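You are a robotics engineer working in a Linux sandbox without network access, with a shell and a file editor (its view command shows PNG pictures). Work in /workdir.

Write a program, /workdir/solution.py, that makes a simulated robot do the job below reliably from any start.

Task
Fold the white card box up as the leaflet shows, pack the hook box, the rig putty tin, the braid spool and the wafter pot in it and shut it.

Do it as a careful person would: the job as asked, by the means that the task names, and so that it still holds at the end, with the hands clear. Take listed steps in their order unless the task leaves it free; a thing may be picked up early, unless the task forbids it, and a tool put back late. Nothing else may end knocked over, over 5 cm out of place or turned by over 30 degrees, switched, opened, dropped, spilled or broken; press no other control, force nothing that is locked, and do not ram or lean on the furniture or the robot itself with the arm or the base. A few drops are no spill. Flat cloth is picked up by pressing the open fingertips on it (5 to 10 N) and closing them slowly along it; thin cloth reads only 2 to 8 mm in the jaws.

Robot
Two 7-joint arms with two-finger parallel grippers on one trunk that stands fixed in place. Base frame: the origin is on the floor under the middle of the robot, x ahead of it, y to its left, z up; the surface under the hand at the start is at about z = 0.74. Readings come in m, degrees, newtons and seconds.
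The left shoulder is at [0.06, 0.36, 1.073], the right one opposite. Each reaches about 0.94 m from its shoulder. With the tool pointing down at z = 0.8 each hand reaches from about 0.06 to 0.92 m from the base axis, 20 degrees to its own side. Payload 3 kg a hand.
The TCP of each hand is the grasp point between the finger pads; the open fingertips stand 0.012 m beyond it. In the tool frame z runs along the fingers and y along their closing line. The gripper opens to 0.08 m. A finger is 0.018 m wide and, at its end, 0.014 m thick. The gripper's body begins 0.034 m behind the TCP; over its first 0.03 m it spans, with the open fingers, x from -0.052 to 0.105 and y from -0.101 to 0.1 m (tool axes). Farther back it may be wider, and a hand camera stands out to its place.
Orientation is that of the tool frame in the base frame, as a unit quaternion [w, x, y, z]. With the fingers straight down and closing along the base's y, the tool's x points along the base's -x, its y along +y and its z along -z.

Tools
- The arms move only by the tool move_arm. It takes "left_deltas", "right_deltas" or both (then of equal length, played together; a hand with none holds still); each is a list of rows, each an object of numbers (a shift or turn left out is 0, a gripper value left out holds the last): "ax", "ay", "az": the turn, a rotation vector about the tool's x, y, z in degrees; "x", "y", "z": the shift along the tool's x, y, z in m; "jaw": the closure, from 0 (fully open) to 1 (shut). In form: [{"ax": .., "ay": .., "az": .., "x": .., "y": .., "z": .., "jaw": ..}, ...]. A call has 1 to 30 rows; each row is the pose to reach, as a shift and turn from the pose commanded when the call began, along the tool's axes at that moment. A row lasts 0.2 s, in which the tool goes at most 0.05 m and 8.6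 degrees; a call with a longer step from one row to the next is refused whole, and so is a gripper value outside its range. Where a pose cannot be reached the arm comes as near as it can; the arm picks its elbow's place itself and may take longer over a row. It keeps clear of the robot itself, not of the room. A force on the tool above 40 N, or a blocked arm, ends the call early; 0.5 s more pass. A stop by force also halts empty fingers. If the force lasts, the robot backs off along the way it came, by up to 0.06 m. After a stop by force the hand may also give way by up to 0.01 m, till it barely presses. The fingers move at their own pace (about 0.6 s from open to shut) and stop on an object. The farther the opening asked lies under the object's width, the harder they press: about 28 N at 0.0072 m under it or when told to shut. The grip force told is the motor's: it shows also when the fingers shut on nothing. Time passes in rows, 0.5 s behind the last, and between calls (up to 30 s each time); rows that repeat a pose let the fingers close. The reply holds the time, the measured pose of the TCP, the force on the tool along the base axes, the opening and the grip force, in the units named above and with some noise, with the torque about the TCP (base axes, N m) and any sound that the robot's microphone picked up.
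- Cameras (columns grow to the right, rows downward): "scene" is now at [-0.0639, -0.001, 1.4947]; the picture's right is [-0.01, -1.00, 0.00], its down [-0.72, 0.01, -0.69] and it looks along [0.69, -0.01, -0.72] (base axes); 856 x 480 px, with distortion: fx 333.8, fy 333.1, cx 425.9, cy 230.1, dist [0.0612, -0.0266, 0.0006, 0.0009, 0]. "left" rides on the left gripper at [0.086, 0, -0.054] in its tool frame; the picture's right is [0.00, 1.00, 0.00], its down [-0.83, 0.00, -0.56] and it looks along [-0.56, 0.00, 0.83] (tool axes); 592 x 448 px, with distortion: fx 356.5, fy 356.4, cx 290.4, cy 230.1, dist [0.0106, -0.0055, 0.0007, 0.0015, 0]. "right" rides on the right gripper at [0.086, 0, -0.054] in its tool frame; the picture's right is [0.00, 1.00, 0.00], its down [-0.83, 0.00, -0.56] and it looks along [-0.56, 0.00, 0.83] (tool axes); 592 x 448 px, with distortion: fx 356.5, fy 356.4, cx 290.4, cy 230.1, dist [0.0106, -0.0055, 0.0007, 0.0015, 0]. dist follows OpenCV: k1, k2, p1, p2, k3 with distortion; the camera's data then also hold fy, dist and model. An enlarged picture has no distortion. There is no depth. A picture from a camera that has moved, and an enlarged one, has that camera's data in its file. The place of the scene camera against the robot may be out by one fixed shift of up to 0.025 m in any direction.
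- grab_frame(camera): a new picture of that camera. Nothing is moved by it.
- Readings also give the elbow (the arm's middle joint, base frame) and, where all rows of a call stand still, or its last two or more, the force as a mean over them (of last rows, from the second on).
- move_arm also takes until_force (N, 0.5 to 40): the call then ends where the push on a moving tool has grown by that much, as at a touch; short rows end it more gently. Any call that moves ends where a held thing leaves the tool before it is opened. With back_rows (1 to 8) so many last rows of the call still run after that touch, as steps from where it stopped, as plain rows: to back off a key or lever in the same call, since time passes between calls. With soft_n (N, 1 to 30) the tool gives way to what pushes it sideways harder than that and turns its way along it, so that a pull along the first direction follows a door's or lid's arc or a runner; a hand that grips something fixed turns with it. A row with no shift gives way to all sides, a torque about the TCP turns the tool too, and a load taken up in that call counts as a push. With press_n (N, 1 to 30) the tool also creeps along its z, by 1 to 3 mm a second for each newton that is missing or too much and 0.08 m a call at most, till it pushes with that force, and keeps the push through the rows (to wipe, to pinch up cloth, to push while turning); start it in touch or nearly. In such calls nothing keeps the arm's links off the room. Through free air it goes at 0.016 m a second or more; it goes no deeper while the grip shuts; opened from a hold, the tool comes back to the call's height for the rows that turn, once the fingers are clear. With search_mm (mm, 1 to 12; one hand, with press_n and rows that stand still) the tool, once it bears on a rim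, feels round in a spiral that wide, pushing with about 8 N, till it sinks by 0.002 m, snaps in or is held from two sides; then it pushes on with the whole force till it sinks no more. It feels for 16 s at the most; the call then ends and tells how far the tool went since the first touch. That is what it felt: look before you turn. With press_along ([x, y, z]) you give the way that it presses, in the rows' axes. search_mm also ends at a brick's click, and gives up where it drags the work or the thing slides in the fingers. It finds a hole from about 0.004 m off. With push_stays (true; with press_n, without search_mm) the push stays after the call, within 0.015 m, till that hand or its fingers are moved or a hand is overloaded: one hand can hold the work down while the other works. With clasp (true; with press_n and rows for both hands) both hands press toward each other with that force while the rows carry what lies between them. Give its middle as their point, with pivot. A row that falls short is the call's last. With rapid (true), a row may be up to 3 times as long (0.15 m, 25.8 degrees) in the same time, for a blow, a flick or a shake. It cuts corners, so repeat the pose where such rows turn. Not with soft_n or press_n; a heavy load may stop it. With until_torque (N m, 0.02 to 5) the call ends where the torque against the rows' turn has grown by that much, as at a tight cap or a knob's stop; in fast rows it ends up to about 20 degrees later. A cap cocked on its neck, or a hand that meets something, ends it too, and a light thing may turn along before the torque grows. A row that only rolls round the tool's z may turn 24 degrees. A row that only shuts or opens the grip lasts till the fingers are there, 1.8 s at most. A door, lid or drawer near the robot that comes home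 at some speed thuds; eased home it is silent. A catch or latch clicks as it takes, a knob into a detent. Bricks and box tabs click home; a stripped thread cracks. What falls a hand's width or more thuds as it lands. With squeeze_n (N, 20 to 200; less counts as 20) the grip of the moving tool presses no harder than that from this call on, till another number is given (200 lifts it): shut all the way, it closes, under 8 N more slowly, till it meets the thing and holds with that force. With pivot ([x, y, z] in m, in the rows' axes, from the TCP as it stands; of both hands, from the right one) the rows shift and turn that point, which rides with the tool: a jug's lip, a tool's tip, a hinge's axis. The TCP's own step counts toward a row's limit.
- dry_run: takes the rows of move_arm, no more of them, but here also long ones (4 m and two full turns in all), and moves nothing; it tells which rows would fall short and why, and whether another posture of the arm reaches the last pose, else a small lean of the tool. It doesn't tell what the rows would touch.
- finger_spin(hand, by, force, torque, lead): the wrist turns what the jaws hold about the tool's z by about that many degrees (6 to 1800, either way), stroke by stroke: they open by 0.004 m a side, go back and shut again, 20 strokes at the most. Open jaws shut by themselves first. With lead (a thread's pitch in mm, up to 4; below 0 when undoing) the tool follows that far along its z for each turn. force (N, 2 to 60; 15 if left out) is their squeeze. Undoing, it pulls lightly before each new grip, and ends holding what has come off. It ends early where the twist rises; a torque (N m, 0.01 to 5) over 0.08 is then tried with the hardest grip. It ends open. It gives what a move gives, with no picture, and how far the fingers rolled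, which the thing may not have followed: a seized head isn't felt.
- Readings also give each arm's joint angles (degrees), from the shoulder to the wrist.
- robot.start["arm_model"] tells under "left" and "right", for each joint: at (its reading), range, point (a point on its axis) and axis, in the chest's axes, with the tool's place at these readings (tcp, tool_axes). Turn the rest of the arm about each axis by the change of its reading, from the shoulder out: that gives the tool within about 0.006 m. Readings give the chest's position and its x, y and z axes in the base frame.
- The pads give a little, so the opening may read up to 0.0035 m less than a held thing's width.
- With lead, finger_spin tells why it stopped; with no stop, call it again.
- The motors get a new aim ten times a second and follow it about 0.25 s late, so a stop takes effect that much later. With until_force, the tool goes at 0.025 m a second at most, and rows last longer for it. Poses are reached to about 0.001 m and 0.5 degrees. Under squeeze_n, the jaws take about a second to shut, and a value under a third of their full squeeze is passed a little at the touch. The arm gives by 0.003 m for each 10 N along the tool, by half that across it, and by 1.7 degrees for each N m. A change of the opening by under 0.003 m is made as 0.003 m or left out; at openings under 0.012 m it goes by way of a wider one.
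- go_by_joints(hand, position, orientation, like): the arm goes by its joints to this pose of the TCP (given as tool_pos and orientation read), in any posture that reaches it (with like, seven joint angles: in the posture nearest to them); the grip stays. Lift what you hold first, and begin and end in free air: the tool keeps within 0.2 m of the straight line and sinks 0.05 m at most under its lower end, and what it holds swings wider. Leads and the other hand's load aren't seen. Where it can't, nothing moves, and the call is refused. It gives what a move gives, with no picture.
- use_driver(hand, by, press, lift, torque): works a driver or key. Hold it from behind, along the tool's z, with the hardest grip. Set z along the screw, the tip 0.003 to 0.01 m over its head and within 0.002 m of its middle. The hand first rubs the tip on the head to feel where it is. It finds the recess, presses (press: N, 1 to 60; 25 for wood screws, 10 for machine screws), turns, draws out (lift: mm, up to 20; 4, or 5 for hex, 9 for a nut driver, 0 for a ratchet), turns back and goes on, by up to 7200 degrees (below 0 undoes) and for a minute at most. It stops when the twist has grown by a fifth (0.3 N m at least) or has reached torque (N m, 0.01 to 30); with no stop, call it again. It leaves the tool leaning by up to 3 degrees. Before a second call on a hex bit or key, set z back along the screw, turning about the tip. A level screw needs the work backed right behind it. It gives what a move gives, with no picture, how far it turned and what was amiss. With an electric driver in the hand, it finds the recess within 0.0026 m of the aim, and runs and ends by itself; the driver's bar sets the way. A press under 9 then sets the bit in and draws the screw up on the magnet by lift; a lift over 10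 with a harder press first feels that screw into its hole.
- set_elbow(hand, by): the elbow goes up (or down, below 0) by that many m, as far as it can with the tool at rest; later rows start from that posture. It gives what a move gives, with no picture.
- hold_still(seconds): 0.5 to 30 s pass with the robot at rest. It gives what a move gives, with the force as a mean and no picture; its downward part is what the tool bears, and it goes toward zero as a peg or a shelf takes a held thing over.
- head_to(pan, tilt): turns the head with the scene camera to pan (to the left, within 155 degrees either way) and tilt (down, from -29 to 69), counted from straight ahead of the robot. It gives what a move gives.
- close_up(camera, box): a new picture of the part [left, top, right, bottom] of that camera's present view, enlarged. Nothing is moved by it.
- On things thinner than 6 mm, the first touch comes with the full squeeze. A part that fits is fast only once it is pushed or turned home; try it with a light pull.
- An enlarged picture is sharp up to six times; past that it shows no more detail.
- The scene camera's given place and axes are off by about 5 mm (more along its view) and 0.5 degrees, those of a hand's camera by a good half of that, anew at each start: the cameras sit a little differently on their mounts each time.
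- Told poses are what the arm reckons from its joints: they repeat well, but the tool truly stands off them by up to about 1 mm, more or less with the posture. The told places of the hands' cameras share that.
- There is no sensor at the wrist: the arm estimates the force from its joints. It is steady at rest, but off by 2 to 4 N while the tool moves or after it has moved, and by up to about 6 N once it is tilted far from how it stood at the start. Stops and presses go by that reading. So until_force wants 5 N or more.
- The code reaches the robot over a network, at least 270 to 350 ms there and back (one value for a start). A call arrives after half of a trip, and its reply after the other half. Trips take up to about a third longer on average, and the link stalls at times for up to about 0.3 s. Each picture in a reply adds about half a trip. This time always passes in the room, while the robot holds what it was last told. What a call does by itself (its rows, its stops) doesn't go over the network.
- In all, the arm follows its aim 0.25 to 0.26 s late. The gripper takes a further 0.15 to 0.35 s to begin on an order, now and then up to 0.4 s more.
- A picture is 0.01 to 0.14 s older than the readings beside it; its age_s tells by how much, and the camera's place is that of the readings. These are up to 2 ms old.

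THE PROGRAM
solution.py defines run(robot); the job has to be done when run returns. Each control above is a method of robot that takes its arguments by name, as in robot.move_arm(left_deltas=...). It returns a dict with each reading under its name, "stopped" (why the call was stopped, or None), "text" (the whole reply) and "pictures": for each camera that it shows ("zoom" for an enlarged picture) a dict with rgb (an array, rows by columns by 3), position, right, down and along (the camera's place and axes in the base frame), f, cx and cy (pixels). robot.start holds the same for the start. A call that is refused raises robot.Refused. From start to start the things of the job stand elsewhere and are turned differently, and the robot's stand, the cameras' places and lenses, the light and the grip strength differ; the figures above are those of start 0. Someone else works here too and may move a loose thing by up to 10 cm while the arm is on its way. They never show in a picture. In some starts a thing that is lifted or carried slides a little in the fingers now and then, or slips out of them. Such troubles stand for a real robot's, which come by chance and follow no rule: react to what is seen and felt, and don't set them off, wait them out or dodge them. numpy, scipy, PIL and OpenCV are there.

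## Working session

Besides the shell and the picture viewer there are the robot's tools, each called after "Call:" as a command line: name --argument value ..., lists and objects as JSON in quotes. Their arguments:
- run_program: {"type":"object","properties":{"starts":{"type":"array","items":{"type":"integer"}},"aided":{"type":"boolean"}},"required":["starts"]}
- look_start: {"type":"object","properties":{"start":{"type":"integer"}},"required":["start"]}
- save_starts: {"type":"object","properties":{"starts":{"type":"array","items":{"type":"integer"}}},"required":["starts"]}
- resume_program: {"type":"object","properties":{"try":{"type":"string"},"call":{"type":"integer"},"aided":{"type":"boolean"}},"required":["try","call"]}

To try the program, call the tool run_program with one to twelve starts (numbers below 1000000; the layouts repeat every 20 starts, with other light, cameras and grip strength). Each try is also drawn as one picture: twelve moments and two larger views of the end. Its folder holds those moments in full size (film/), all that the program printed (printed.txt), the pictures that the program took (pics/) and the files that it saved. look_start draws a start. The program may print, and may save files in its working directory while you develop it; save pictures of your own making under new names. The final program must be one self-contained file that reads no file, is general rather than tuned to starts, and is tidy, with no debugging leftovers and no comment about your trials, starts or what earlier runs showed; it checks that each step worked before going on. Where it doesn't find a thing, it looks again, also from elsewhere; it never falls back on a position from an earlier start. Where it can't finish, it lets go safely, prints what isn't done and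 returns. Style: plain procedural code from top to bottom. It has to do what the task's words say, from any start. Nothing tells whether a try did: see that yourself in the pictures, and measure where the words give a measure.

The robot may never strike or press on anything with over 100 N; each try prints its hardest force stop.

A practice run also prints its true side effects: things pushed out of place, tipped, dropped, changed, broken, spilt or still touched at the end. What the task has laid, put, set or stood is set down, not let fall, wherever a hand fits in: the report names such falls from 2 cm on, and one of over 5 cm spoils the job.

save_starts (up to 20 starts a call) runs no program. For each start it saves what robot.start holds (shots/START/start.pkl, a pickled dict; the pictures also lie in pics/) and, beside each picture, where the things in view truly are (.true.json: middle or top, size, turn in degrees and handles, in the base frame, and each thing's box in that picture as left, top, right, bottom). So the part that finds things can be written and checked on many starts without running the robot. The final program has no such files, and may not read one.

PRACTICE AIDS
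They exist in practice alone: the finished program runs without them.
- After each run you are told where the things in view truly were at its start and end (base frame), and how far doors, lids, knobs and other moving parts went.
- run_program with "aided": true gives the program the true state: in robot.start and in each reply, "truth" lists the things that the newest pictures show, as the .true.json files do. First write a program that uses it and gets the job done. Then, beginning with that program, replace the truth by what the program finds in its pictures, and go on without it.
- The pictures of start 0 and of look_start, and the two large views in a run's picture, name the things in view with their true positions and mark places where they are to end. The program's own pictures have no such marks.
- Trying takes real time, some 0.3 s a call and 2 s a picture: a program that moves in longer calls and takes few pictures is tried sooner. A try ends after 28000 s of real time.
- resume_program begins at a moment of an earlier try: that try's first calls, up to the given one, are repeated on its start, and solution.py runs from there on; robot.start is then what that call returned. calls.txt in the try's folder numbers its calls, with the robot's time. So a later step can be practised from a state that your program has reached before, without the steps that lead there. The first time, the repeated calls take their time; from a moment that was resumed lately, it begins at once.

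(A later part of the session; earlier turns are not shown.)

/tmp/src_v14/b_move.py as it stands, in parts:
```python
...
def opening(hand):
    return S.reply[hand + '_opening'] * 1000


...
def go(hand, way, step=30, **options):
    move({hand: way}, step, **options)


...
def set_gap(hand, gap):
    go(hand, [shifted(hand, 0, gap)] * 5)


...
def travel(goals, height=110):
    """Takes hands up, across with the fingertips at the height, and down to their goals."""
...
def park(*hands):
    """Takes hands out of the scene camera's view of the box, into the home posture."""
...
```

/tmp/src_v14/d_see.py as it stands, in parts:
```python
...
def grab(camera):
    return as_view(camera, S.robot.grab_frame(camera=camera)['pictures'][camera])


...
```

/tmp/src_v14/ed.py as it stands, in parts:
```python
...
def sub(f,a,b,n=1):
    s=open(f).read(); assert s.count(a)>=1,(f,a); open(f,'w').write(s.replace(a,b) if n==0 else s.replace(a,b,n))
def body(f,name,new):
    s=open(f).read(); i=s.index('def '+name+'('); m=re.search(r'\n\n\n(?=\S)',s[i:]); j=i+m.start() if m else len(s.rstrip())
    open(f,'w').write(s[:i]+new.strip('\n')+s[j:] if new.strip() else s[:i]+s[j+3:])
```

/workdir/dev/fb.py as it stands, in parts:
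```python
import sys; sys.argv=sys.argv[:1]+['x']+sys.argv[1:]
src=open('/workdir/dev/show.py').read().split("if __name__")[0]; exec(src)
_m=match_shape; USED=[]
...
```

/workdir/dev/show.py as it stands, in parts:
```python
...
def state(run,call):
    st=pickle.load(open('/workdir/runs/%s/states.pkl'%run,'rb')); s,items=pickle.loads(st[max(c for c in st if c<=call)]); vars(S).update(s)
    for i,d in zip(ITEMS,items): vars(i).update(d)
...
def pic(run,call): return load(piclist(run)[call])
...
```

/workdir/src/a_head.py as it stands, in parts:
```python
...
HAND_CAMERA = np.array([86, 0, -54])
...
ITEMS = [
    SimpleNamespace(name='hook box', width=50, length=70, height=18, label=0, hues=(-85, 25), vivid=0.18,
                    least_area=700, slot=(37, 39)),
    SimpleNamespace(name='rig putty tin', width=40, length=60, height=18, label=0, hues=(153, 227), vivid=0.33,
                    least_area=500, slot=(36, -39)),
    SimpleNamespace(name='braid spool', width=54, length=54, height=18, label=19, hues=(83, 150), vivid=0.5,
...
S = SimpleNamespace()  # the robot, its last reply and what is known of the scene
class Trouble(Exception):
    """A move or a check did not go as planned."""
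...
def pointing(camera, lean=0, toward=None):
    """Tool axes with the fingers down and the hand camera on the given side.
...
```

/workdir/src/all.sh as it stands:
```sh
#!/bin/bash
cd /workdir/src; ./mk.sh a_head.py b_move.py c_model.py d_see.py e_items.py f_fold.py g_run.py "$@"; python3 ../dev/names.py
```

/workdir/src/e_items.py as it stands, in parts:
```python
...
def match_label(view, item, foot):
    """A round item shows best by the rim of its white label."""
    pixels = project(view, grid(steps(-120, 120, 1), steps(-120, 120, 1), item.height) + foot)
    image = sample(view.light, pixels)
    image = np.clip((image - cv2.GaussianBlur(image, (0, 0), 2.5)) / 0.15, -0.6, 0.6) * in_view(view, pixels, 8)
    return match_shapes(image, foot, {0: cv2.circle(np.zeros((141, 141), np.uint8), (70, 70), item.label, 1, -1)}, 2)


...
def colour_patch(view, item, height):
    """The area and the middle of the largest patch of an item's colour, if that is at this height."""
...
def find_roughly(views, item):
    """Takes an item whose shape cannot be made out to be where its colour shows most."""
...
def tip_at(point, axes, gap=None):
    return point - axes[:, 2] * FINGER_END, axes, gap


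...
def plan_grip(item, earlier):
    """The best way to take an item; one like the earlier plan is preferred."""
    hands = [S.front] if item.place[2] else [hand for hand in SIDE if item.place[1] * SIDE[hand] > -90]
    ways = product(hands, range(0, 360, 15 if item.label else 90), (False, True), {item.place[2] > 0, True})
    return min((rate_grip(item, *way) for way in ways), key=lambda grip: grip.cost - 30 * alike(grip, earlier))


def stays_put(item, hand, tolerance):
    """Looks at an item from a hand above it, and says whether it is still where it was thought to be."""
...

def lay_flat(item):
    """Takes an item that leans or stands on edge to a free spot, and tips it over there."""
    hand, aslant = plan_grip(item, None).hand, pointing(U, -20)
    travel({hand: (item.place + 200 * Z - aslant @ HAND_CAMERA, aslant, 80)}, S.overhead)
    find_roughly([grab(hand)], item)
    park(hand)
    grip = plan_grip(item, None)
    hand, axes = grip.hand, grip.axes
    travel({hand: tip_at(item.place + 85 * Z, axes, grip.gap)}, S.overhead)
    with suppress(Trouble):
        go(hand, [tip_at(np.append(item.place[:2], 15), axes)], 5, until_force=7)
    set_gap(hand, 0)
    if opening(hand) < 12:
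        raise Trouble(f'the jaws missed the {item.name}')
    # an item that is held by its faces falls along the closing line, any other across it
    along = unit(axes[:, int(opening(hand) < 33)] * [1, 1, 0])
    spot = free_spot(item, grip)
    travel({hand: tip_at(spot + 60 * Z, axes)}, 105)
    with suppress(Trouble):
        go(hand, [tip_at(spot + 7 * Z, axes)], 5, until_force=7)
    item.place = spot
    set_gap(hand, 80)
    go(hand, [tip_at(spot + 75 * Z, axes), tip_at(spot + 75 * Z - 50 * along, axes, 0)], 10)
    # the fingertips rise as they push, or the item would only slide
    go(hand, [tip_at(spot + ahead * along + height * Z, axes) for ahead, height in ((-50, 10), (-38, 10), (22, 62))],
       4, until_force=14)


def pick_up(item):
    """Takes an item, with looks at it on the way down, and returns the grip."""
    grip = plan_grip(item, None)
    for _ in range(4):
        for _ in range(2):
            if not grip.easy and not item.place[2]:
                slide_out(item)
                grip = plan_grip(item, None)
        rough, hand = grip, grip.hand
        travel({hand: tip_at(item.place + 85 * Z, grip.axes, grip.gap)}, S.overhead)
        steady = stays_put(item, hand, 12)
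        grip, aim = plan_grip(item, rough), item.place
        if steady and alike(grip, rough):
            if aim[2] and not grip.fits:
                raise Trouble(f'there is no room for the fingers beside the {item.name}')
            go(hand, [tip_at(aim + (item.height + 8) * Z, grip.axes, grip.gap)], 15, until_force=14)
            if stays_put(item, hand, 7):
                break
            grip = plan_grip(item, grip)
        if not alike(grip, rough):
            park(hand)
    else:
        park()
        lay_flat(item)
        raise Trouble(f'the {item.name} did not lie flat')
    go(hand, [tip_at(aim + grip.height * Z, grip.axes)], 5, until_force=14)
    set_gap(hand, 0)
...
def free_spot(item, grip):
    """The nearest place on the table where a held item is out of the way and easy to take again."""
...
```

```bash
cd /workdir/src; cat g_run.py; cat f_fold.py
```

```text
# ---------------------------------------------------------------- the job

def carry_out(what, place, action, wanted, *guesses):
    """Does one step with the box at this place, till its hinges are seen at no less than the wanted angles."""
    for _ in range(5):
        try:
            clear_way()
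            bring(place)
            action()
        except Trouble as trouble:
            back_off(trouble)
        park()
        look(*guesses)
        if all(S.fold[hinge] >= angle for hinge, angle in wanted.items()):
            return
    raise Trouble(f'could not {what}')


def fold_box():
    middle, aside = first_place(), work_place(140)
    for s in (1, -1):
        carry_out('raise a side', middle, lambda: raise_side(s), {('side', s): 79},
                  {('side', s): (0, 112), ('front ear', s): (-36, 6), ('back ear', s): (-36, 6)})
    for part in ('front ear', 'back ear'):
        carry_out(f'turn the {part}s in', middle, lambda: turn_ears(part), {(part, 1): 76, (part, -1): 76},
                  {(part, 1): (-40, 125)}, {(part, -1): (-40, 125)})
    carry_out('raise the front wall', middle, raise_front, {'front': 30}, {'front': (0, 80)})
    carry_out('lock the front wall', middle, roll_over, {'inner': 90}, {'front': (20, 90)})
    for s in (1, -1):
        carry_out('raise a wing', aside, lambda: raise_wing(s), {('wing', s): 88}, {('wing', s): (0, 112)})
    carry_out('raise the flap', aside, raise_flap, {'flap': 54}, {'flap': (0, 110)})
    carry_out('raise the back wall', work_place(0, 120), raise_back, {'back': 22}, {'back': (0, 90), 'lid': (-8, 16)})


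def pack_items():
    for item in ITEMS:
        fallen_in = 0
        for _ in range(7):
            try:
                bring(work_place(0, 120))
                put_in(item)
            except Trouble as trouble:
                back_off(trouble)
            park()
            look()
            fallen_in += item.place[2] > 0
            if fallen_in > 2 and not item.packed:
                leave_in(item)
            if item.packed:
                break
        else:
            raise Trouble(f'could not pack the {item.name}')


def shut_box():
    carry_out('shut the lid', work_place(0, 120), shut_lid, {'back': 85, 'lid': 86},
              {'back': (17, 89), 'lid': (-4, 92)}, {'flap': (36, 100)})


def run(robot):
    S.robot, S.reply, S.clicks, S.overhead = robot, robot.start, 0, 148
    S.aim = {hand: measured(hand) for hand in SIDE}
    S.mount = {camera: np.zeros(6) for camera in ('scene', *SIDE)}
    S.fold, S.locked, S.peak, S.wood = dict.fromkeys(PANELS, 0), {}, {}, {}
    for item in ITEMS:
        item.place, item.yaw, item.packed = np.zeros(3), 0, False
    stages = [('finding the things', survey), ('folding the box', fold_box),
              ('packing the items', pack_items), ('shutting the lid', shut_box)]
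    try:
        park()
        while stages:
            stages[0][1]()
            stages.pop(0)
        print('The box is folded, packed and shut.')
    except (Trouble, robot.Refused) as trouble:
        with suppress(Trouble, robot.Refused):
            back_off(trouble)
            park()
        print(f'Not done: {", ".join(name for name, _ in stages)}.')


# ---------------------------------------------------------------- moving the box

def glide(grips, goal, step):
    """Moves hands that are fixed to the box, given as {hand: (point, axes)}, till it is at the goal."""
    ways = {hand: [] for hand in grips}
    distance = np.linalg.norm((goal - S.place) * [1, 1, 4])
    for S.place in [*np.linspace(S.place, goal, int(distance / step) + 3)[1:], goal, goal]:
        for hand, (point, axes) in grips.items():
            ways[hand].append(at(point, axes))
    move(ways)


def drag(goal):
    """Slides the box with fingertips pressed on both its flat ends."""
    grips = {S.front: (np.array([0, -150, -0.5]), pointing(-V, 10)),
             S.back: (np.array([0, 240, -0.5]), pointing(V, 10))}
    travel({hand: at(point + 95 * Z, axes, 30) for hand, (point, axes) in grips.items()})
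    confirm(grab(S.front))
    for height, step in ((12, 20), (0, 2)):
        move({hand: [at(point + height * Z, axes)] for hand, (point, axes) in grips.items()}, step)
    glide(grips, goal, 5)
    move({hand: [shifted(hand, 20 * Z)] for hand in grips})


def tow(goal):
    """Slides the box by its far side wall."""
    point, axes = np.array([-97, -20, 32]), pointing(-V, 12)
    travel({S.front: at(point + 75 * Z, axes, 44)})
    confirm(grab(S.front))
    go(S.front, [at(point + 35 * Z, axes)], 15)
    go(S.front, [at(point, axes)], 8)
    set_gap(S.front, 0)
    glide({S.front: (point, axes)}, goal, 15)
    set_gap(S.front, 40)
    go(S.front, [shifted(S.front, 45 * Z)])


def lid_angle():
    return S.fold['back'] + S.fold['lid']


def bring(goal):
    for _ in range(7):
        if (abs(goal - S.place) < (10, 18, 3.5)).all() or lid_angle() > 60:
            return
        (tow if S.fold['front'] > 20 else drag)(goal)
        park()
        look()
    raise Trouble('the box does not slide to its place')


# ---------------------------------------------------------------- bending a flat panel up

def low_corner(axes, outward=None, gap=14):
    """The fingertips' lowest edge; with a panel's outward direction, where they touch that panel."""
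    x = -FINGER_HALF * np.sign(np.round(axes[2, 0], 2))
    y = 0 if outward is None else -(FINGER_THICK + gap / 2) * np.sign(axes[:, 1] @ outward)
    return np.array([x, y, FINGER_END])


def hold_down(hand, spot, camera, depth=8, lean=0, gap=80):
    """Pins a flat part of the box to the table with both fingertips."""
    axes, point = pointing(camera, lean), np.append(spot, 3)
    touch = low_corner(axes)
    travel({hand: at(point + 95 * Z, axes, gap, touch)})
    confirm(grab(hand))
    go(hand, [at(point + 10 * Z, axes, None, touch)], 15)
    # the arm yields outward under load, so the aim goes toward the shoulder as well as down
    inward = box_axes(S.place[2]).T @ unit(to_shoulder(hand, on_table(point)))
    go(hand, [at(p, axes, None, touch) for p in (point, point + depth * (0.4 * inward - Z))], 3)


def crack(hand, hinge, outward, length, axes):
    """Raises a flat panel enough to get a finger under it, by pushing on its cut edge and lifting."""
    touch, hinge, grip = low_corner(axes, outward), np.append(hinge, 0), 7

    def pose(reach, height, gap=None):
        return at(hinge + outward * reach + Z * height, axes, gap, touch)

    travel({hand: pose(length + 7, 6, 14)}, 90)
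    for first, last, low in ((0, 30, -0.5), (6, 54, 1.5)):
        c0, s0 = cos_sin(first)
        if first == 0:
            way = [pose(length + 5, z) for z in (3, 1.8, 0.9, 0.2, low)]
            way += [pose(length - push, low) for push in np.arange(-3.7, grip, 1.3)]
        else:
            way = [pose(length * c0 - push, low) for push in (-8, -4, 0, grip / 2)]
        for angle in steps(first, last, 6):
            c, s = cos_sin(angle)
            way.append(pose(length * c - grip + 0.05 * angle, length * (s - s0) + low))
        go(hand, way + [pose(length * c, length * (s - s0) - 5), pose(length + 8, 4)], 12)


def crease(hand, hinge, outward, length, axes, peak, spread=14):
    """Bends a raised panel over to the peak angle and holds it there, so that it stays about half as far.

    The jaws open to the spread on the way, which keeps the hand's body away from the other hand."""
    def pose(angle, under=True):
        gap = np.interp(angle, (40, 90), (14, spread)) if under else spread
        c, s = cos_sin(angle)
        reach = length - 8 - 5 * min(angle / 45, 1)
        point = np.append(hinge, 1.5) + outward * (reach * c + 1.5 * s) + Z * (reach * s - 1.5 * c * (angle > 90))
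        return at(point, axes, gap, low_corner(axes, outward, gap))

    outside = at(np.append(hinge, 5) + outward * (length + 12), axes, 14, low_corner(axes, outward))
    if S.aim[hand][0][2] > 100:
        travel({hand: outside}, 90)
    go(hand, [outside])
    go(hand, [pose(angle) for angle in steps(0, peak, 5)], 6)
    wait(6)
    go(hand, [pose(angle, False) for angle in steps(peak, 0.4 * peak, 5)], 6)


def stronger(hinge, peak, wanted, limit):
    """The angle to bend a crease to: the usual one at first, then as its rest angle asks for."""
    if hinge in S.peak and S.fold[hinge] > 0.4 * S.peak[hinge]:
        peak = S.peak[hinge] * wanted / S.fold[hinge]
    S.peak[hinge] = min(peak, limit)
    return S.peak[hinge]


# ---------------------------------------------------------------- the leaflet's steps

def raise_side(s):
    side, axes = ('side', s), pointing(-V, 15)
    hold_down(S.back, (-35 * s, 70), -U * s, depth=9, lean=0 if s > 0 else -8)
    if S.fold[side] < 20:
        crack(S.front, (96.5 * s, -10), U * s, 53, axes)
    crease(S.front, (92.5 * s, -75), U * s, 53, axes, stronger(side, 160, 88, 172))
    S.fold[side] = 87


def turn_ears(part):
    """Pinches both ears of one end in turn and swings them in."""
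    end, hand, other = (-1, S.front, S.back) if part == 'front ear' else (1, S.back, S.front)
    hold_down(other, (0, 200 if end < 0 else -150), -V * end)
    for s in (1, -1):
        ear = (part, s)
        if S.fold[ear] > 76:
            continue

        def pose(angle, gap=None, out=0):
            c, sine = cos_sin(angle)
            along = V * end * c - U * s * sine
            return at(np.array([(97.5 + out) * s, 88.2 * end, 30]) + 44 * along, pointing(along), gap)

        first, peak = max(S.fold[ear], 0), stronger(ear, 146, 86, 160)
        travel({hand: pose(first, 40, 4)}, 80)
        go(hand, [pose(first, 0, 2)] + [pose(first, 0)] * 4)
        go(hand, [pose(angle) for angle in steps(first, peak, 7.5)])
        wait(5)
        go(hand, [pose(angle) for angle in steps(peak, 0.6 * peak, 7.5)])
        set_gap(hand, 30)
        go(hand, [shifted(hand, 45 * Z)])
        S.fold[ear] = 85


def raise_front():
    """Lifts the front wall, still in line with its inner wall, by the tabs' edge and creases it."""
    axes, length = pointing(U), 112

    def pose(v, z, gap=None):
        return at((0, v - 91.5, z), axes, gap, low_corner(axes, -V))

    hold_down(S.back, (0, 35), V, lean=15)
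    travel({S.front: pose(-length - 7, 6, 14)})
    if S.fold['front'] < 12:
        go(S.front, [pose(-length - 5, -0.5)], 1.3)
        for push in (2, 3.5, 5, 6.5, 8, 9.5):
            go(S.front, [pose(push - length, -0.5)], 1.3)
            if force(S.front) @ box_axes(S.place[2])[:, 1] < -10.5:
                break
        go(S.front, [pose(push + 3 * s - length * c, length * s - 0.5) for c, s in map(cos_sin, range(3, 46, 3))], 7)
        wait(3)
        go(S.front, [pose(-90, 55), pose(-120, 20)], 8)
    arc = [pose(-108 * c, 95 * s) for c, s in map(cos_sin, steps(12, 88, 11))]
    go(S.front, arc, 6)
    wait(5)
    go(S.front, arc[:2:-1] + [pose(-110, 70)], 12)
    S.fold.update({'front': 45, 'top': 3})


def roll_over():
    """Rolls the inner wall over the front ears and ends with the jaws astride both walls."""
    axes = pointing(U)

    def pose(v, z, gap=None):
        return at((0, v - 91.5, z), axes, gap, low_corner(axes, -V, 52))

    hold_down(S.back, (0, 200), V)
    travel({S.front: pose(-118, 40, 52)}, 130)
    first = np.clip(S.fold['front'] - 15, 20, 45)
    go(S.front, [pose(-101 * c - 1.5 * s, 1.5 + 101 * s - 1.5 * c) for c, s in map(cos_sin, steps(first, 90, 5))], 8)
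    go(S.front, [pose(np.interp(angle, (25, 65), (1.8, -3)) + 48 * s - 1.5 * c, 54.5 + 48 * c + 1.5 * s)
                 for angle in range(5, 91, 5) for c, s in [cos_sin(angle)]], 3)
    go(S.front, [pose(17.2 + 27.8 * c + 1.5 * s + angle / 30, 54.5 - 27.8 * s + 1.5 * c)
                 for angle in range(5, 71, 5) for c, s in [cos_sin(angle)]], 1.2)
    go(S.front, [at((0, v, z), axes, gap) for v, z, gap in np.linspace((-93.5, 28, 48), (-79.5, 17, 29), 6)], 2)
    go(S.back, [shifted(S.back, 30 * Z)])
    click_tabs()


def click_tabs():
    """Squeezes the two front walls together and presses the tabs into their slots with the palm."""
    def astride(z, gap):
        with suppress(Trouble):  # the wall gives way between the fingers, which can end a move early
            go(S.front, [at((0, -86, z), pointing(U), gap)] * 4, 3)

    S.clicks = 0
    for snug, low in ((8.5, 2), (8, 0.5), (9, -1), (7.5, -1), (8.5, -3), (7, -3), (9.5, -4)):
        for _ in range(6):
            astride(17, 0)
            closed = opening(S.front)
            astride(17, max(closed + 5, 16))
            if closed < 10:
                break
        # the jaws only just close on the walls, so that these can slide down between them
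        for z, gap in ((17, snug), (low, snug), (low + 1, 16), (17, 16)):
            astride(z, gap)
        if S.clicks:
            S.locked = {'front': 89.5, 'top': 85, 'inner': 94.5}
            S.locked.update({(part, s): 89.5 for part in ('side', 'front ear') for s in (1, -1)})
            S.fold.update(S.locked)
            break
    set_gap(S.front, 30)
    go(S.front, [shifted(S.front, 60 * Z)])


def raise_wing(s):
    wing, axes = ('wing', s), pointing(V, 18)
    hold_down(S.front, (-5 * s, 185), -V, depth=11, lean=20, gap=66)
    if S.fold[wing] < 20:
        crack(S.back, (91.9 * s, 255), U * s, 46, axes)
    crease(S.back, (89 * s, 260), U * s, 46, axes, stronger(wing, 162, 94, 174), spread=70)
    S.fold[wing] = 94


def raise_flap():
    """The flap is left well short of square: its spring against the front wall keeps the lid shut."""
    axes = pointing(-U, 15)
    hold_down(S.front, (0, 195), -V, depth=11, lean=20)
    if S.fold['flap'] < 20:
        crack(S.back, (-38, 317.5), V, 45, axes)
    crease(S.back, (-38, 315), V, 45, axes, stronger('flap', 108, 62, 135))
    S.fold['flap'] = 62


def press_front_wall(lean):
    """Pins the box by the top of its front wall, with the hand leaning away from the lid."""
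    axes, point = pointing(-V, lean), np.array([0, -90, 56])
    touch = low_corner(axes)
    travel({S.front: at(point + 60 * Z, axes, 40, touch)})
    confirm(grab(S.front))
    go(S.front, [at(point + 12 * Z, axes, None, touch)], 12)
    go(S.front, [at(point + height * Z, axes, None, touch) for height in (2, -4)], 3)


def raise_back():
    """Pinches the flap and swings the lid and the back wall up as one."""
    flap = S.fold['flap'] + 4
    level = pointing(U, 90 - flap, toward=V)

    def pose(angle, gap=None, off=21, short=0):
        turn = turned(U, angle)
        point = np.array([0, 91.5, 1.5]) + turn @ (V * (226 - short) - level[:, 2] * (off - FINGER_END))
        return at(point, turn @ level, gap)

    first = S.fold['back']
    press_front_wall(30)
    travel({S.back: pose(first, 40, 72)}, S.overhead)
    go(S.back, [pose(first, off=33)], 8)
    set_gap(S.back, 0)
    S.overhead = 260
    go(S.back, [pose(angle, off=33, short=min(angle / 10, 1)) for angle in steps(first, 85, 3)])
    wait(4)
    go(S.back, [pose(angle, off=33) for angle in steps(85, 34, 5)])
    set_gap(S.back, 40)
    go(S.back, [pose(34, off=82)])
    go(S.front, [shifted(S.front, 40 * Z)])
    S.fold['back'] = 31


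def lid_point(angle, reach=152, off=0):
    """A point on the outside of the lid, so far from its hinge and off its face.

    The angle is that of the lid to the table: the back wall comes up first, then the lid turns on it."""
    (c, s), (back_c, back_s) = cos_sin(angle), cos_sin(min(angle, 90))
    return np.array([0, 91.5 + 53.1 * back_c + reach * c + (1.5 + off) * s,
                     1.5 + 53.1 * back_s + reach * s - (1.5 + off) * c])


def on_lid(angle, point, lean):
    """The pose of the open hand with one fingertip at a point of the lid and the other toward its hinge."""
    axes, (c, s) = pointing(U, lean, toward=V), cos_sin(angle)
    touch = min(((0, -y * np.sign(axes[1, 1]), FINGER_END) for y in (40, 40 + FINGER_THICK)),
                key=lambda corner: (0, s, -c) @ axes @ corner)
    return at(point, axes, 80, touch)


def pushing(angle, reach=None):
    """Near the lid's free end, where it takes little force."""
    point = lid_point(angle, reach or np.interp(angle, (45, 100, 140), (158, 150, 140)))
    return on_lid(angle, point, np.interp(angle, (15, 35, 125, 170), (35, 45, 45, 0)))


def bracing(angle, off=0):
    """Near the lid's hinge, with the other finger behind the back wall."""
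    point = lid_point(angle, 66, off)
    return on_lid(angle, point, np.degrees(np.arccos((93.5 - point[1]) / 80)))


def follow_slide():
    """With the lid held half shut, finds the box again: the lid's spring may have slid it."""
    def score(slide):
        S.place = start - slide * box_axes(start[2])[:, 1]
        S.fold.update({'back': 90, 'lid': 69.5 - 0.17 * slide})
        return support(view, PANELS, 2.1).mean()

    view, start = enlarge(on_table((0, 80, 50)), 780), S.place
    score(max(range(-8, 46, 2), key=score))
    fit([view], ['lid', 'flap'])


def shut_lid():
    """Swings the lid over with one hand while the other pushes the flap in behind the front wall."""
    def before_flap(v, z):
        return at((0, v, z), pointing(-V, 20), 50, (-FINGER_HALF, 0, FINGER_END))

    away = box_axes(S.place[2]) @ (0, -30, 12)
    if lid_angle() < 160:
        lid_axes, lid_origin = frames()['lid']
        first = max(a for a in range(14, 139)
                    if a == 14 or (lid_origin - on_table(lid_point(a))) @ lid_axes[:, 2] > 35)
        if lid_angle() < 125:
            press_front_wall(40)
        else:
            travel({S.front: before_flap(-175, 74)}, S.overhead)
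        travel({S.back: pushing(first, 215)}, S.overhead)
        go(S.back, [pushing(first)], 10)
        go(S.back, [pushing(angle) for angle in steps(first, 139, 3)])
        go(S.front, [shifted(S.front, away), before_flap(-175, 74)])
        go(S.back, [pushing(angle) for angle in steps(139, 160, 3)])
        follow_slide()
        go(S.back, [pushing(160, 66 + FINGER_THICK)], 8)
        go(S.back, [bracing(160)], 3)
        go(S.front, [before_flap(-125, 73)], 10)
        go(S.front, [before_flap(v, z) for v, z in ((-110, 73), (-100, 72), (-90, 68), (-83, 67), (-77, 67))], 3,
           until_force=20)
        go(S.back, [bracing(angle) for angle in steps(160, 170, 1)])
        go(S.front, [shifted(S.front, away)], 5)
    else:
        travel({S.back: pushing(150, 66)}, S.overhead)
        go(S.back, [bracing(160), bracing(170)], 5)
    go(S.back, [bracing(angle) for angle in steps(170, 180, 1)] + [bracing(180, -off) for off in (1, 2, 3, 3, 3)])
    wait(3)
    go(S.back, [bracing(180, off) for off in (0, 4, 8, 12, 20, 40, 60)])
    S.fold.update({'back': 89, 'lid': 92, 'flap': 87})
```

```bash
cd /workdir/src; cat c_model.py d_see.py; cat /tmp/droptest.py; cat ../dev/show.py; cat res.py
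```

```text
# ---------------------------------------------------------------- the box's shape
# Paired panels are named (part, 1) on the robot's side and (part, -1) on the far side.

def both_halves(half):
    return half + [(-u, v) for u, v in reversed(half)]


def blank():
    """Each panel's parent, hinge point, outward direction and outline in the flat blank."""
    panels = {
        'base': (None, (0, 0), V, both_halves([(96.5, -91.5), (96.5, 91.5)])),
        'front': ('base', (0, -91.5), -V, both_halves([(97.7, -91.5), (97.7, -144.5)])),
        'top': ('front', (0, -144.5), -V, both_halves([(97.7, -144.5), (97.7, -151.4)])),
        'inner': ('top', (0, -151.4), -V, both_halves([(93.5, -151.4), (91, -203.5)])),
        'back': ('base', (0, 91.5), V, both_halves([(97.2, 91.5), (97.2, 144.6)])),
        'lid': ('back', (0, 144.6), V, both_halves([(92.8, 144.6), (92.8, 317.5)])),
        'flap': ('lid', (0, 317.5), V, both_halves([(88, 317.5), (76.5, 362.5)])),
    }
    for s in (1, -1):
        ear = [(99.5, 88.2), (147.8, 88.2), (147.8, 128), (137.8, 148.3), (99.5, 148.3)]
        pairs = {
            'side': ('base', (96.5 * s, 0), U * s, [(96.5, -88.2), (149.5, -88.2), (149.5, 88.2), (96.5, 88.2)]),
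            'front ear': (('side', s), (0, -88.2), -V, [(u, -v) for u, v in ear]),
            'back ear': (('side', s), (0, 88.2), V, ear),
            'wing': ('lid', (91.9 * s, 0), U * s, [(91.9, 150), (103, 152), (111, 158), (120, 168), (129, 182),
                                                   (138, 200), (138, 294), (91.9, 311)]),
            'tab': ('inner', (0, -203.5), -V, [(35, -203.5), (68, -203.5), (66, -206.5), (37, -206.5)]),
            'slot': ('base', (0, 0), V, [(34, -87.8), (71.2, -87.8), (71.2, -82.7), (34, -82.7)]),
        }
        for part, (parent, hinge, outward, outline) in pairs.items():
            panels[part, s] = (parent, hinge, outward, [(u * s, v) for u, v in outline])
    return panels


def solid(name, panels):
    """A panel as bounding planes (normal, offset, white or not) and as points along its rims."""
    outline = np.array([(u, v, 0) for u, v in panels[name][3]])
    slot = name[0] == 'slot'
    low, high = (3, 3.05) if slot else (0, 3)
    creases = [(np.append(hinge, 0), outward) for other, (parent, hinge, outward, _) in panels.items()
               if name in (other, parent) and other[0] != 'tab']
    planes, rims = [(*Z, high, not slot), (*-Z, -low, not slot)], []
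    for a, b in zip(outline, np.roll(outline, -1, axis=0)):
        along, length = unit(b - a), np.linalg.norm(b - a)
        normal = np.cross(along, Z) * np.sign(np.cross(along, Z) @ (a - outline.mean(axis=0)))
        creased = any(abs((a - p) @ n) + abs((b - p) @ n) < 2 for p, n in creases)
        planes.append((*normal, normal @ a, creased))
        for distance in np.arange(2 + length % 4 / 2, length - 1, 4):
            rims += [(*(a + along * distance + Z * z), *along) for z in (low, high)]
    return np.array(planes, float), np.array(rims)


PANELS = blank()
SOLIDS = {name: solid(name, PANELS) for name in PANELS}


def with_offspring(name):
    return [name] + [panel for child in PANELS if PANELS[child][0] == name for panel in with_offspring(child)]


def frames():
    """For each panel the turn and shift that take it from the flat blank to where it is now."""
    result = {None: (box_axes(S.place[2]), np.append(S.place[:2], 0))}
    for name, (parent, hinge, outward, _) in PANELS.items():
        axes, origin = result[parent]
        pivot, turn = np.append(hinge, 1.5), turned(np.cross(outward, Z), S.fold[name])
        result[name] = (axes @ turn, origin + axes @ (pivot - turn @ pivot))
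    return result


def rim_points(names):
    """Points and directions along the rims of these panels, in table coordinates."""
    placed = frames()
    points = [SOLIDS[name][1][:, :3] @ placed[name][0].T + placed[name][1] for name in names]
    directions = [SOLIDS[name][1][:, 3:] @ placed[name][0].T for name in names]
    return np.vstack(points), np.vstack(directions)


# ---------------------------------------------------------------- pictures

def as_view(camera, picture):
    """A picture without distortion, with its camera's data and a measure of whiteness."""
    lens = np.array([[picture['f'], 0, picture['cx'] - 0.5],
                     [0, picture.get('fy', picture['f']), picture['cy'] - 0.5], [0, 0, 1]])
    rgb = np.asarray(picture['rgb'], np.float32)
    if 'dist' in picture:
        grid = cv2.initUndistortRectifyMap(lens, np.array(picture['dist']), None, lens, rgb.shape[1::-1], cv2.CV_32F)
        rgb = cv2.remap(rgb, *grid, cv2.INTER_LINEAR, borderMode=cv2.BORDER_REPLICATE)
    log = np.log(cv2.GaussianBlur(rgb, (0, 0), 0.7) + 10)
    return SimpleNamespace(
        camera=camera, lens=lens, position=np.array(picture['position']) * 1000 - TABLE,
        axes=np.array([picture['right'], picture['down'], picture['along']]),
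        white=log[..., 2] - 0.5 * log[..., 0], hue=log[..., [0, 2]] - log[..., [1]], light=log[..., 1])


def grab(camera):
    return as_view(camera, S.robot.grab_frame(camera=camera)['pictures'][camera])


def enlarge(middle, width):
    """An enlarged picture from the scene camera, so wide around a point."""
    x, y = project(S.scene, middle)
    half = width / 2 * S.scene.lens[0, 0] / ((middle - S.scene.position) @ S.scene.axes[2])
    rows, columns = S.scene.white.shape
    box = np.clip([x - half, y - half * 0.56, x + half, y + half * 0.56], 0, [columns, rows] * 2)
    return as_view('scene', S.robot.close_up(camera='scene', box=[int(n) for n in box])['pictures']['zoom'])


def viewpoint(view):
    """The camera's place and axes, corrected by how it really sits on its mount."""
    mount = S.mount[view.camera]
    return (view.position + view.axes.T @ mount[:3],
            Rotation.from_rotvec(mount[3:], degrees=True).as_matrix() @ view.axes)


def project(view, points):
    position, axes = viewpoint(view)
    image = (points - position) @ (view.lens @ axes).T
    return image[..., :2] / np.maximum(image[..., 2:], 1)


def sample(image, pixels):
    pixels = pixels.astype(np.float32)
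    return cv2.remap(image, pixels[..., 0], pixels[..., 1], cv2.INTER_LINEAR, borderMode=cv2.BORDER_REPLICATE)


def grid(xs, ys, z=0):
    return np.stack(np.broadcast_arrays(xs[:, None], ys[None, :], z), axis=-1).astype(float)


def in_view(view, pixels, margin=0):
    return ((pixels > margin) & (pixels < np.array(view.white.shape[::-1]) - 1 - margin)).all(axis=-1)


# ---------------------------------------------------------------- seeing the box

def shows_white(view, pixels):
    """Whether the box, as it is thought to be, shows a white face at these pixels."""
    position, axes = viewpoint(view)
    rays = np.c_[pixels.reshape(-1, 2), np.ones(pixels.size // 2)] @ np.linalg.inv(view.lens @ axes).T
    depth, white, placed = np.full(len(rays), np.inf), np.zeros(len(rays)), frames()
    for name, (planes, _) in SOLIDS.items():
        turn, origin = placed[name]
        normals = planes[:, :3] @ turn.T
        slope = normals @ rays.T + 1e-12
        reach = (planes[:, 3] - normals @ (position - origin))[:, None] / slope
        entries = np.where(slope < 0, reach, -np.inf)
        entry = entries.max(axis=0)
        hit = (entry > 0) & (entry < np.minimum(depth, np.where(slope > 0, reach, np.inf).min(axis=0)))
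        depth[hit], white[hit] = entry[hit], planes[entries[:, hit].argmax(axis=0), 4]
    return white.reshape(pixels.shape[:-1])


def expected_edges(view, names):
    """The rim points that should show as edges: their numbers, pixels and normals toward the white."""
    points, directions = rim_points(names)
    pixels = project(view, points)
    along = project(view, points + directions) - pixels
    across = along[:, ::-1] * [1, -1] / (np.linalg.norm(along, axis=1, keepdims=True) + 1e-9)
    ahead, behind = shows_white(view, np.stack([pixels + 0.4 * across, pixels - 0.4 * across]))
    chosen = np.flatnonzero((ahead != behind) & in_view(view, pixels, 4))
    return chosen, pixels[chosen], (across * (ahead - behind)[:, None])[chosen]


def rise(view, pixels, normals, offsets):
    """How much whiter the picture gets across each edge point, at offsets along its normal."""
    if not len(pixels):
        return np.zeros((0, len(offsets)))
    places = pixels[:, None] + normals[:, None] * offsets[None, :, None]
    return sample(view.white, places + normals[:, None]) - sample(view.white, places - normals[:, None])


def support(view, names, slack=0.7):
    """For each expected edge point of these panels, from 0 to 1: how well the picture shows it."""
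    _, pixels, normals = expected_edges(view, names)
    return np.clip(rise(view, pixels, normals, steps(-slack, slack, 0.7)).max(axis=1) / 0.12 - 0.3, 0, 1)


def match_edges(view, radius):
    """Pairs the expected edge points with the edges of the picture within the radius."""
    chosen, pixels, normals = expected_edges(view, PANELS)
    offsets = steps(-radius, radius, 0.25)
    strength = rise(view, pixels, normals, offsets)
    best = (strength * (1 - 0.3 * (offsets / radius) ** 2)).argmax(axis=1)
    good = (strength.max(axis=1) > 0.07) & (best > 0) & (best < len(offsets) - 1)
    return chosen[good], (pixels + normals * offsets[best][:, None])[good], normals[good]


def fit(views, hinges=(), cameras=(), radii=(6, 3, 2)):
    """Adjusts the box's place, these hinges and these cameras' mounts to the pictures' edges."""
    def apply(values):
        S.place, angles, mounts = np.split(values, [3, 3 + len(hinges)])
        S.fold.update(zip(hinges, angles))
        S.mount.update(zip(cameras, mounts.reshape(-1, 6)))

    def errors(values):
        apply(values)
        points, _ = rim_points(PANELS)
        gaps = [((project(view, points[chosen]) - pixels) * normals).sum(axis=1)
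                for view, (chosen, pixels, normals) in zip(views, matches)]
        return np.concatenate(gaps + [(values - likely) / spread])

    spread = [100] * 3 + [20] * len(hinges)
    for camera in cameras:
        spread += [30 if camera == 'scene' else 5] * 3 + [0.7] * 3
    for radius in radii:
        start = np.concatenate([S.place, [S.fold[h] for h in hinges], *[S.mount[c] for c in cameras]])
        likely = np.append(start[:3 + len(hinges)], np.zeros(6 * len(cameras)))
        matches = [match_edges(view, radius) for view in views]
        apply(least_squares(errors, start, loss='cauchy', f_scale=radius / 4, max_nfev=12, x_scale='jac').x)


def search(view, turns):
    """Moves the box to where, on the whole table, its outline suits the picture best."""
    def outline(image, limit):
        return np.clip(image - cv2.GaussianBlur(image, (0, 0), 4), -limit, limit)

    cells, around = grid(steps(200, 1010, 3), steps(-750, 750, 3)), steps(-420, 420, 3)
    pixels = project(view, cells)
    seen = cv2.erode(in_view(view, pixels).astype(np.float32), np.ones((17, 17)))
    picture = outline(sample(view.white, pixels), 0.15) * seen
    model = outline(shows_white(view, project(view, grid(around + S.place[0], around + S.place[1]))), 1)
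    best = (-np.inf, None)
    for turn in turns:
        spin = cv2.getRotationMatrix2D((len(around) // 2,) * 2, turn, 1)
        score = cv2.filter2D(picture, -1, cv2.warpAffine(model, spin, model.shape), borderType=cv2.BORDER_CONSTANT)
        if score.max() > best[0]:
            best = (score.max(), [*cells.reshape(-1, 3)[score.argmax(), :2], S.place[2] + turn])
    S.place = np.array(best[1])


def scan(view, ranges, step=2):
    """Sets these hinges to the angles in their ranges at which the panels beyond them suit the picture best."""
    def score(angles):
        S.fold.update(zip(ranges, angles))
        return (support(view, names, step / 3) - 0.35).sum()

    names = with_offspring(next(iter(ranges)))
    S.fold.update(zip(ranges, max(product(*(steps(*span, step) for span in ranges.values())), key=score)))


def truth(item):
    t=NOW.get(item.name); return t and (in_box(np.array(t['centre'])*1000-TABLE).round(0), t.get('tilt'))
def drop_test(item,spots):
    for u,v in spots:
        item.packed=False; slots=[i.slot for i in ITEMS]
        try:
            grip=pick_up(item); hand=grip.hand
            travel({hand: at((u,v,72), pointing(V*SIDE[hand]*S.lid_side))},72); set_gap(hand,80); wait(1); go(hand,[shifted(hand,40*Z)])
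        except Trouble as t: log('=== test failed to pick'); back_off(t); park(); return
        park(); look(); log('=== dropped',item.name,(u,v),truth(item),'believed',in_box(item.place).round(0))
        fallen_in=1
        for k in range(5):
            try: bring(work_place(0,120)); put_in(item)
            except Trouble as t: back_off(t)
            park(); look(); fallen_in+=item.place[2]>0
            if fallen_in>2 and not item.packed: leave_in(item); log('=== left in')
            if item.packed: break
        log('=== result',k,item.packed,[truth(i) and truth(i)[0] for i in ITEMS])
        for i,s in zip(ITEMS,slots): i.slot=s
# show.py run call...: draws the model of the last state up to that call on that call's picture
exec(open('/workdir/dev/off.py').read())
def state(run,call):
    st=pickle.load(open('/workdir/runs/%s/states.pkl'%run,'rb')); s,items=pickle.loads(st[max(c for c in st if c<=call)]); vars(S).update(s)
    for i,d in zip(ITEMS,items): vars(i).update(d)
def piclist(run):
    calls=[int(l.split()[0]) for l in open('/workdir/runs/%s/calls.txt'%run) if 'close_up' in l or 'grab_frame' in l]
    fs=[f for f in sorted(glob.glob('/workdir/runs/%s/pics/*.png'%run),key=lambda f:int(os.path.basename(f).split('_')[0])) if int(os.path.basename(f).split('_')[0])>0]
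    return dict(zip(calls[::-1],fs[::-1]))
def pic(run,call): return load(piclist(run)[call])
if __name__=='__main__':
    ims=[]
    for c in sys.argv[1:]:
        if 'start' in c: run=c; continue
        state(run,int(c)); ims.append(draw(pic(run,int(c)),1))
    tile(ims,min(3,len(ims)) if len(ims)!=4 else 2,530 if len(ims)>4 or len(ims)==3 else 800)
# res.py run call script.py : solution.py that resumes with the state at that call
import sys,pickle,base64,os,glob
run,call=sys.argv[1],int(sys.argv[2]); d='/workdir/runs/%s/'%run
if os.path.exists(d+'states.pkl'):
    st=pickle.load(open(d+'states.pkl','rb')); k=max(c for c in st if c<=call); b=st[k]
else:
    k=max(int(f[-7:-4]) for f in glob.glob(d+"state_*.pkl") if int(f[-7:-4])<=call); b=pickle.dumps(pickle.load(open(d+"state_%03d.pkl"%k,'rb'))[:2])
print('state of call',k)
src=''.join(open('/workdir/src/'+f+'.py').read() for f in 'a_head b_move c_model d_see e_items f_fold g_run x_debug'.split())
src+='\nRESUME=(%d,%r)\n'%(call,base64.b64encode(b).decode())+sys.stdin.read()
compile(src,'s','exec'); open('/workdir/solution.py','w').write(src)
```

```bash
cd /workdir; cat > /tmp/sc.py <<'E'
import sys
sys.argv=['x']
__name__='m'
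exec(open('/workdir/dev/show.py').read())
def scores(run,call,item):
    state(run,call); v=pic(run,call)
    floors=[item.place[2]] if item.place[2]==0 else ([3] if v.camera=='scene' else [3,9,15,21,29])
    area,(x,y,_)=colour_patch(v,item,floors[0]+item.height)
    out=[]
    for m in (match_label,match_colour):
        ms=[k for f in floors for k in m(v,item,np.array([x,y,f]))]
        out.append(round(float(max([k[0] for k in ms],default=0)),2))
    print(run,call,v.camera,item.name,'area',int(area),out,floors)
for c in (569,572,574,578,583):
    try: scores('100_start114',c,ITEMS[3])
    except Exception as e: print(c,repr(e))
for c in (363,376,379,381,390,397,399):
    try: scores('089_start113',c,ITEMS[2])
    except Exception as e: print(c,repr(e))
E
python3 /tmp/sc.py; ls runs | tail -30
```

```text
100_start114 569 left wafter pot area 1876 [0.0, 0.55] [np.float64(0.0)]
100_start114 572 left wafter pot area 2124 [0.0, 0.73] [np.float64(0.0)]
100_start114 574 left wafter pot area 3084 [0.0, 0.51] [np.float64(0.0)]
100_start114 578 left wafter pot area 3844 [0.0, 0.0] [np.float64(0.0)]
100_start114 583 left wafter pot area 2332 [0.0, 0.72] [np.float64(0.0)]
089_start113 363 left braid spool area 0 [0.0, 0.0] [3, 9, 15, 21, 29]
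089_start113 376 left braid spool area 196 [0.0, 0.0] [3, 9, 15, 21, 29]
089_start113 379 left braid spool area 116 [0.0, 0.0] [3, 9, 15, 21, 29]
089_start113 381 left braid spool area 72 [0.0, 0.0] [3, 9, 15, 21, 29]
089_start113 390 left braid spool area 1444 [0.0, 0.69] [3, 9, 15, 21, 29]
089_start113 397 right braid spool area 2536 [0.0, 0.79] [3, 9, 15, 21, 29]
089_start113 399 right braid spool area 1008 [0.0, 0.0] [3, 9, 15, 21, 29]
086_start116
087_start116
088_start113
089_start113
090_start114
091_start114
092_start114
093_start120
093_start124
093_start133
093_start136
094_start120
095_start120
096_start141
096_start142
096_start143
096_start145
096_start146
096_start147
097_start148
097_start149
097_start150
097_start151
097_start152
097_start154
097_start155
097_start157
098_start114
099_start114
100_start114
```

```bash
cd /workdir/src; cat > /tmp/e1.py <<'E'
from ed import *
body('e_items.py','lay_flat','''def lay_flat(item):
    """Takes an item that leans or stands on edge to a free spot, and tips it over there."""
    hand, aslant = plan_grip(item, None).hand, pointing(U, -20)
    travel({hand: (item.place + 200 * Z - aslant @ HAND_CAMERA, aslant, 80)}, S.overhead)
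    find_roughly([grab(hand)], item)
    park(hand)
    grip = plan_grip(item, None)
    hand, axes = grip.hand, grip.axes
    travel({hand: tip_at(item.place + 85 * Z, axes, grip.gap)}, S.overhead)
    with suppress(Trouble):
        go(hand, [tip_at(np.append(item.place[:2], 15), axes)], 5, until_force=7)
    set_gap(hand, 0)
    if opening(hand) < 12:
        raise Trouble(f'the jaws missed the {item.name}')
    spot, by_faces = free_spot(item, grip), opening(hand) < 33
    travel({hand: tip_at(spot + 60 * Z, axes)}, 105)
    if not by_faces:
        # held by its rim, it is leaned so far that it settles on a face
        axes = pointing(axes[:, 0] * [1, 1, 0], -42)
        go(hand, [tip_at(spot + 60 * Z, axes)])
    with suppress(Trouble):
        go(hand, [tip_at(spot + 9 * Z, axes)], 5, until_force=7)
    item.place = spot
    set_gap(hand, 80)
    go(hand, [tip_at(spot + 75 * Z, axes)], 10)
    if by_faces:
        # the fingertips rise as they push, or the item would only slide
        go(hand, [tip_at(spot + 75 * Z - 50 * axes[:, 1], axes, 0)], 10)
        go(hand, [tip_at(spot + ahead * axes[:, 1] + height * Z, axes)
                  for ahead, height in ((-50, 10), (-38, 10), (22, 62))], 4, until_force=14)


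def stands_up(item, grip):
    """With the jaws just above an item: feels whether a round one that shows no label is on its rim."""
    if not item.label or match_label(grab(grip.hand), item, item.place):
        return False
    set_gap(grip.hand, 0)
    met = opening(grip.hand) > 5
    set_gap(grip.hand, grip.gap)
    return met
''')
sub('e_items.py','''            if stays_put(item, hand, 7):
                break
''','''            if stays_put(item, hand, 7) and not stands_up(item, grip):
                break
''',1)
E
python3 /tmp/e1.py; cat ed.py; sed -n 355,425p e_items.py
```

```text
import re
def sub(f,a,b,n=1):
    s=open(f).read(); assert s.count(a)>=1,(f,a); open(f,'w').write(s.replace(a,b) if n==0 else s.replace(a,b,n))
def body(f,name,new):
    s=open(f).read(); i=s.index('def '+name+'('); m=re.search(r'\n\n\n(?=\S)',s[i:]); j=i+m.start() if m else len(s.rstrip())
    open(f,'w').write(s[:i]+new.strip('\n')+s[j:] if new.strip() else s[:i]+s[j+3:])


def lay_flat(item):
    """Takes an item that leans or stands on edge to a free spot, and tips it over there."""
    hand, aslant = plan_grip(item, None).hand, pointing(U, -20)
    travel({hand: (item.place + 200 * Z - aslant @ HAND_CAMERA, aslant, 80)}, S.overhead)
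    find_roughly([grab(hand)], item)
    park(hand)
    grip = plan_grip(item, None)
    hand, axes = grip.hand, grip.axes
    travel({hand: tip_at(item.place + 85 * Z, axes, grip.gap)}, S.overhead)
    with suppress(Trouble):
        go(hand, [tip_at(np.append(item.place[:2], 15), axes)], 5, until_force=7)
    set_gap(hand, 0)
    if opening(hand) < 12:
        raise Trouble(f'the jaws missed the {item.name}')
    # an item that is held by its faces falls along the closing line, any other across it
    along = unit(axes[:, int(opening(hand) < 33)] * [1, 1, 0])
    spot = free_spot(item, grip)
    travel({hand: tip_at(spot + 60 * Z, axes)}, 105)
    with suppress(Trouble):
        go(hand, [tip_at(spot + 7 * Z, axes)], 5, until_force=7)
    item.place = spot
    set_gap(hand, 80)
    go(hand, [tip_at(spot + 75 * Z, axes), tip_at(spot + 75 * Z - 50 * along, axes, 0)], 10)
    # the fingertips rise as they push, or the item would only slide
    go(hand, [tip_at(spot + ahead * along + height * Z, axes) for ahead, height in ((-50, 10), (-38, 10), (22, 62))],
       4, until_force=14)


def pick_up(item):
    """Takes an item, with looks at it on the way down, and returns the grip."""
    grip = plan_grip(item, None)
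    for _ in range(4):
        for _ in range(2):
            if not grip.easy and not item.place[2]:
                slide_out(item)
                grip = plan_grip(item, None)
        rough, hand = grip, grip.hand
        travel({hand: tip_at(item.place + 85 * Z, grip.axes, grip.gap)}, S.overhead)
        steady = stays_put(item, hand, 12)
        grip, aim = plan_grip(item, rough), item.place
        if steady and alike(grip, rough):
            if aim[2] and not grip.fits:
                raise Trouble(f'there is no room for the fingers beside the {item.name}')
            go(hand, [tip_at(aim + (item.height + 8) * Z, grip.axes, grip.gap)], 15, until_force=14)
            if stays_put(item, hand, 7):
                break
            grip = plan_grip(item, grip)
        if not alike(grip, rough):
            park(hand)
    else:
        park()
        lay_flat(item)
        raise Trouble(f'the {item.name} did not lie flat')
    go(hand, [tip_at(aim + grip.height * Z, grip.axes)], 5, until_force=14)
    set_gap(hand, 0)
    check_hold(grip)
    return grip


def check_hold(grip):
    if not grip.width - 6 < opening(grip.hand) < grip.width + 4:
        raise Trouble('the item is not properly in the jaws')


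def set_down(item, grip, point):
    """Lowers the held item onto a point below it, lets go and says whether it then stands there."""
    hand, axes = grip.hand, S.aim[grip.hand][1]
    check_hold(grip)
    go(hand, [tip_at(point + 22 * Z, axes)], 5, until_force=14)Traceback (most recent call last):
  File "/tmp/e1.py", line 1, in <module>
    from ed import *
ModuleNotFoundError: No module named 'ed'
```

```bash
cd /workdir/src; PYTHONPATH=. python3 /tmp/e1.py && (cat /tmp/droptest.py; echo "def main(): look(); drop_test(ITEMS[3],[(0,-38),(-30,-74),(-88,30)])") | python3 res.py 084_start114 351
```

```text
state of call 351
```

Call:
resume_program --try "084_start114" --call 351 --aided true

```text
start 114: the program ran to its end; ended at 1399 s after 259 calls; force stops 0; side effects: none; picture: runs/101_start114/film.png
truly, at the start (base frame, m): white card box middle [0.675, 0.026, 0.741], turned -166.0 degrees; hook box middle [0.733, -0.436, 0.749], turned -46.0 degrees; white card box inside top [0.675, 0.024, 0.743], turned -166.0 degrees; rig putty tin middle [0.613, -0.476, 0.749], turned 104.0 degrees; braid spool middle [0.757, 0.359, 0.749], turned 12.0 degrees; wafter pot middle [0.572, 0.282, 0.753], turned 105.0 degrees; white card box right lid wing middle [0.621, -0.229, 0.741], turned to 0.0 degrees (shut 90.0, open 0.0); white card box inner wall middle [0.633, 0.198, 0.741], turned to -0.0 degrees (shut 90.0, open 0.0); white card box wall top middle [0.64, 0.17, 0.741], turned to -0.0 degrees (shut 90.0, open 0.0); white card box lid flap middle [0.756, -0.304, 0.741], turned to 0.0 degrees (shut 90.0, open 0.0); white card box lid middle [0.73, -0.199, 0.741], turned to 0.0 degrees (shut 90.0, open 0.0); white card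 box front wall middle [0.647, 0.141, 0.741], turned to -0.0 degrees (shut 90.0, open 0.0); white card box right back ear middle [0.584, -0.118, 0.741], turned to 0.0 degrees (shut 90.0, open 0.0); white card box right front ear middle [0.528, 0.111, 0.741], turned to -0.0 degrees (shut 90.0, open 0.0); white card box back wall middle [0.703, -0.089, 0.741], turned to -0.0 degrees (shut 90.0, open 0.0); white card box left front ear middle [0.766, 0.169, 0.741], turned to -0.0 degrees (shut 90.0, open 0.0)
truly, at the end (base frame, m): white card box middle [0.543, -0.002, 0.741], turned -180.0 degrees; hook box middle [0.506, -0.042, 0.752], turned 0.0 degrees; white card box inside top [0.543, -0.004, 0.743], turned -180.0 degrees; rig putty tin middle [0.506, 0.037, 0.752], turned -180.0 degrees; braid spool middle [0.585, 0.032, 0.752], turned -3.0 degrees; wafter pot middle [0.579, -0.041, 0.756], turned -168.0 degrees; white card box lid flap middle [0.544, -0.285, 0.881], turned to 62.8 degrees (shut 90.0, open 0.0); white card box right lid wing middle [0.454, -0.206, 0.833], turned to 94.7 degrees (shut 90.0, open 0.0); white card box lid middle [0.544, -0.213, 0.814], turned to 1.7 degrees (shut 90.0, open 0.0); white card box left lid wing middle [0.635, -0.205, 0.833], turned to 93.9 degrees (shut 90.0, open 0.0); white card box wall top middle [0.542, 0.087, 0.795], turned to 81.6 degrees (shut 90.0, open 0.0); white card box back wall middle [0.543, -0.117, 0.755], turned to 30.1 degrees (shut 90.0, open 0.0); white card box right back ear middle [0.476, -0.093, 0.769], turned to 85.8 degrees (shut 90.0, open 0.0); white card box front wall middle [0.542, 0.09, 0.768], turned to 89.5 degrees (shut 90.0, open 0.0); white card box right front ear middle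 [0.475, 0.086, 0.769], turned to 89.6 degrees (shut 90.0, open 0.0); white card box inner wall middle [0.542, 0.083, 0.769], turned to 97.5 degrees (shut 90.0, open 0.0)
truly, parts that move: white card box right lid wing turns from 90 (shut) to 0 (open) degrees: 0 at the start, 0 to 94.7 on the way, 94.7 at the end; white card box inner wall turns from 90 (shut) to 0 (open) degrees: -0 at the start, -0 to 97.5 on the way, 97.5 at the end; white card box wall top turns from 90 (shut) to 0 (open) degrees: -0 at the start, -0 to 81.6 on the way, 81.6 at the end; white card box lid flap turns from 90 (shut) to 0 (open) degrees: 0 at the start, 0 to 62.8 on the way, 62.8 at the end; white card box lid turns from 90 (shut) to 0 (open) degrees: 0 at the start, 0 to 1.8 on the way, 1.7 at the end; white card box front wall turns from 90 (shut) to 0 (open) degrees: -0 at the start, -0 to 89.5 on the way, 89.5 at the end; white card box right back ear turns from 90 (shut) to 0 (open) degrees: 0 at the start, 0 to 85.9 on the way, 85.8 at the end; white card box right front ear turns from 90 (shut) to 0 (open) degrees: -0 at the start, -0 to 89.6 on the way, 89.6 at the end
Backing off: the wafter pot did not lie flat
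Backing off: the left hand fell short of its aim
```

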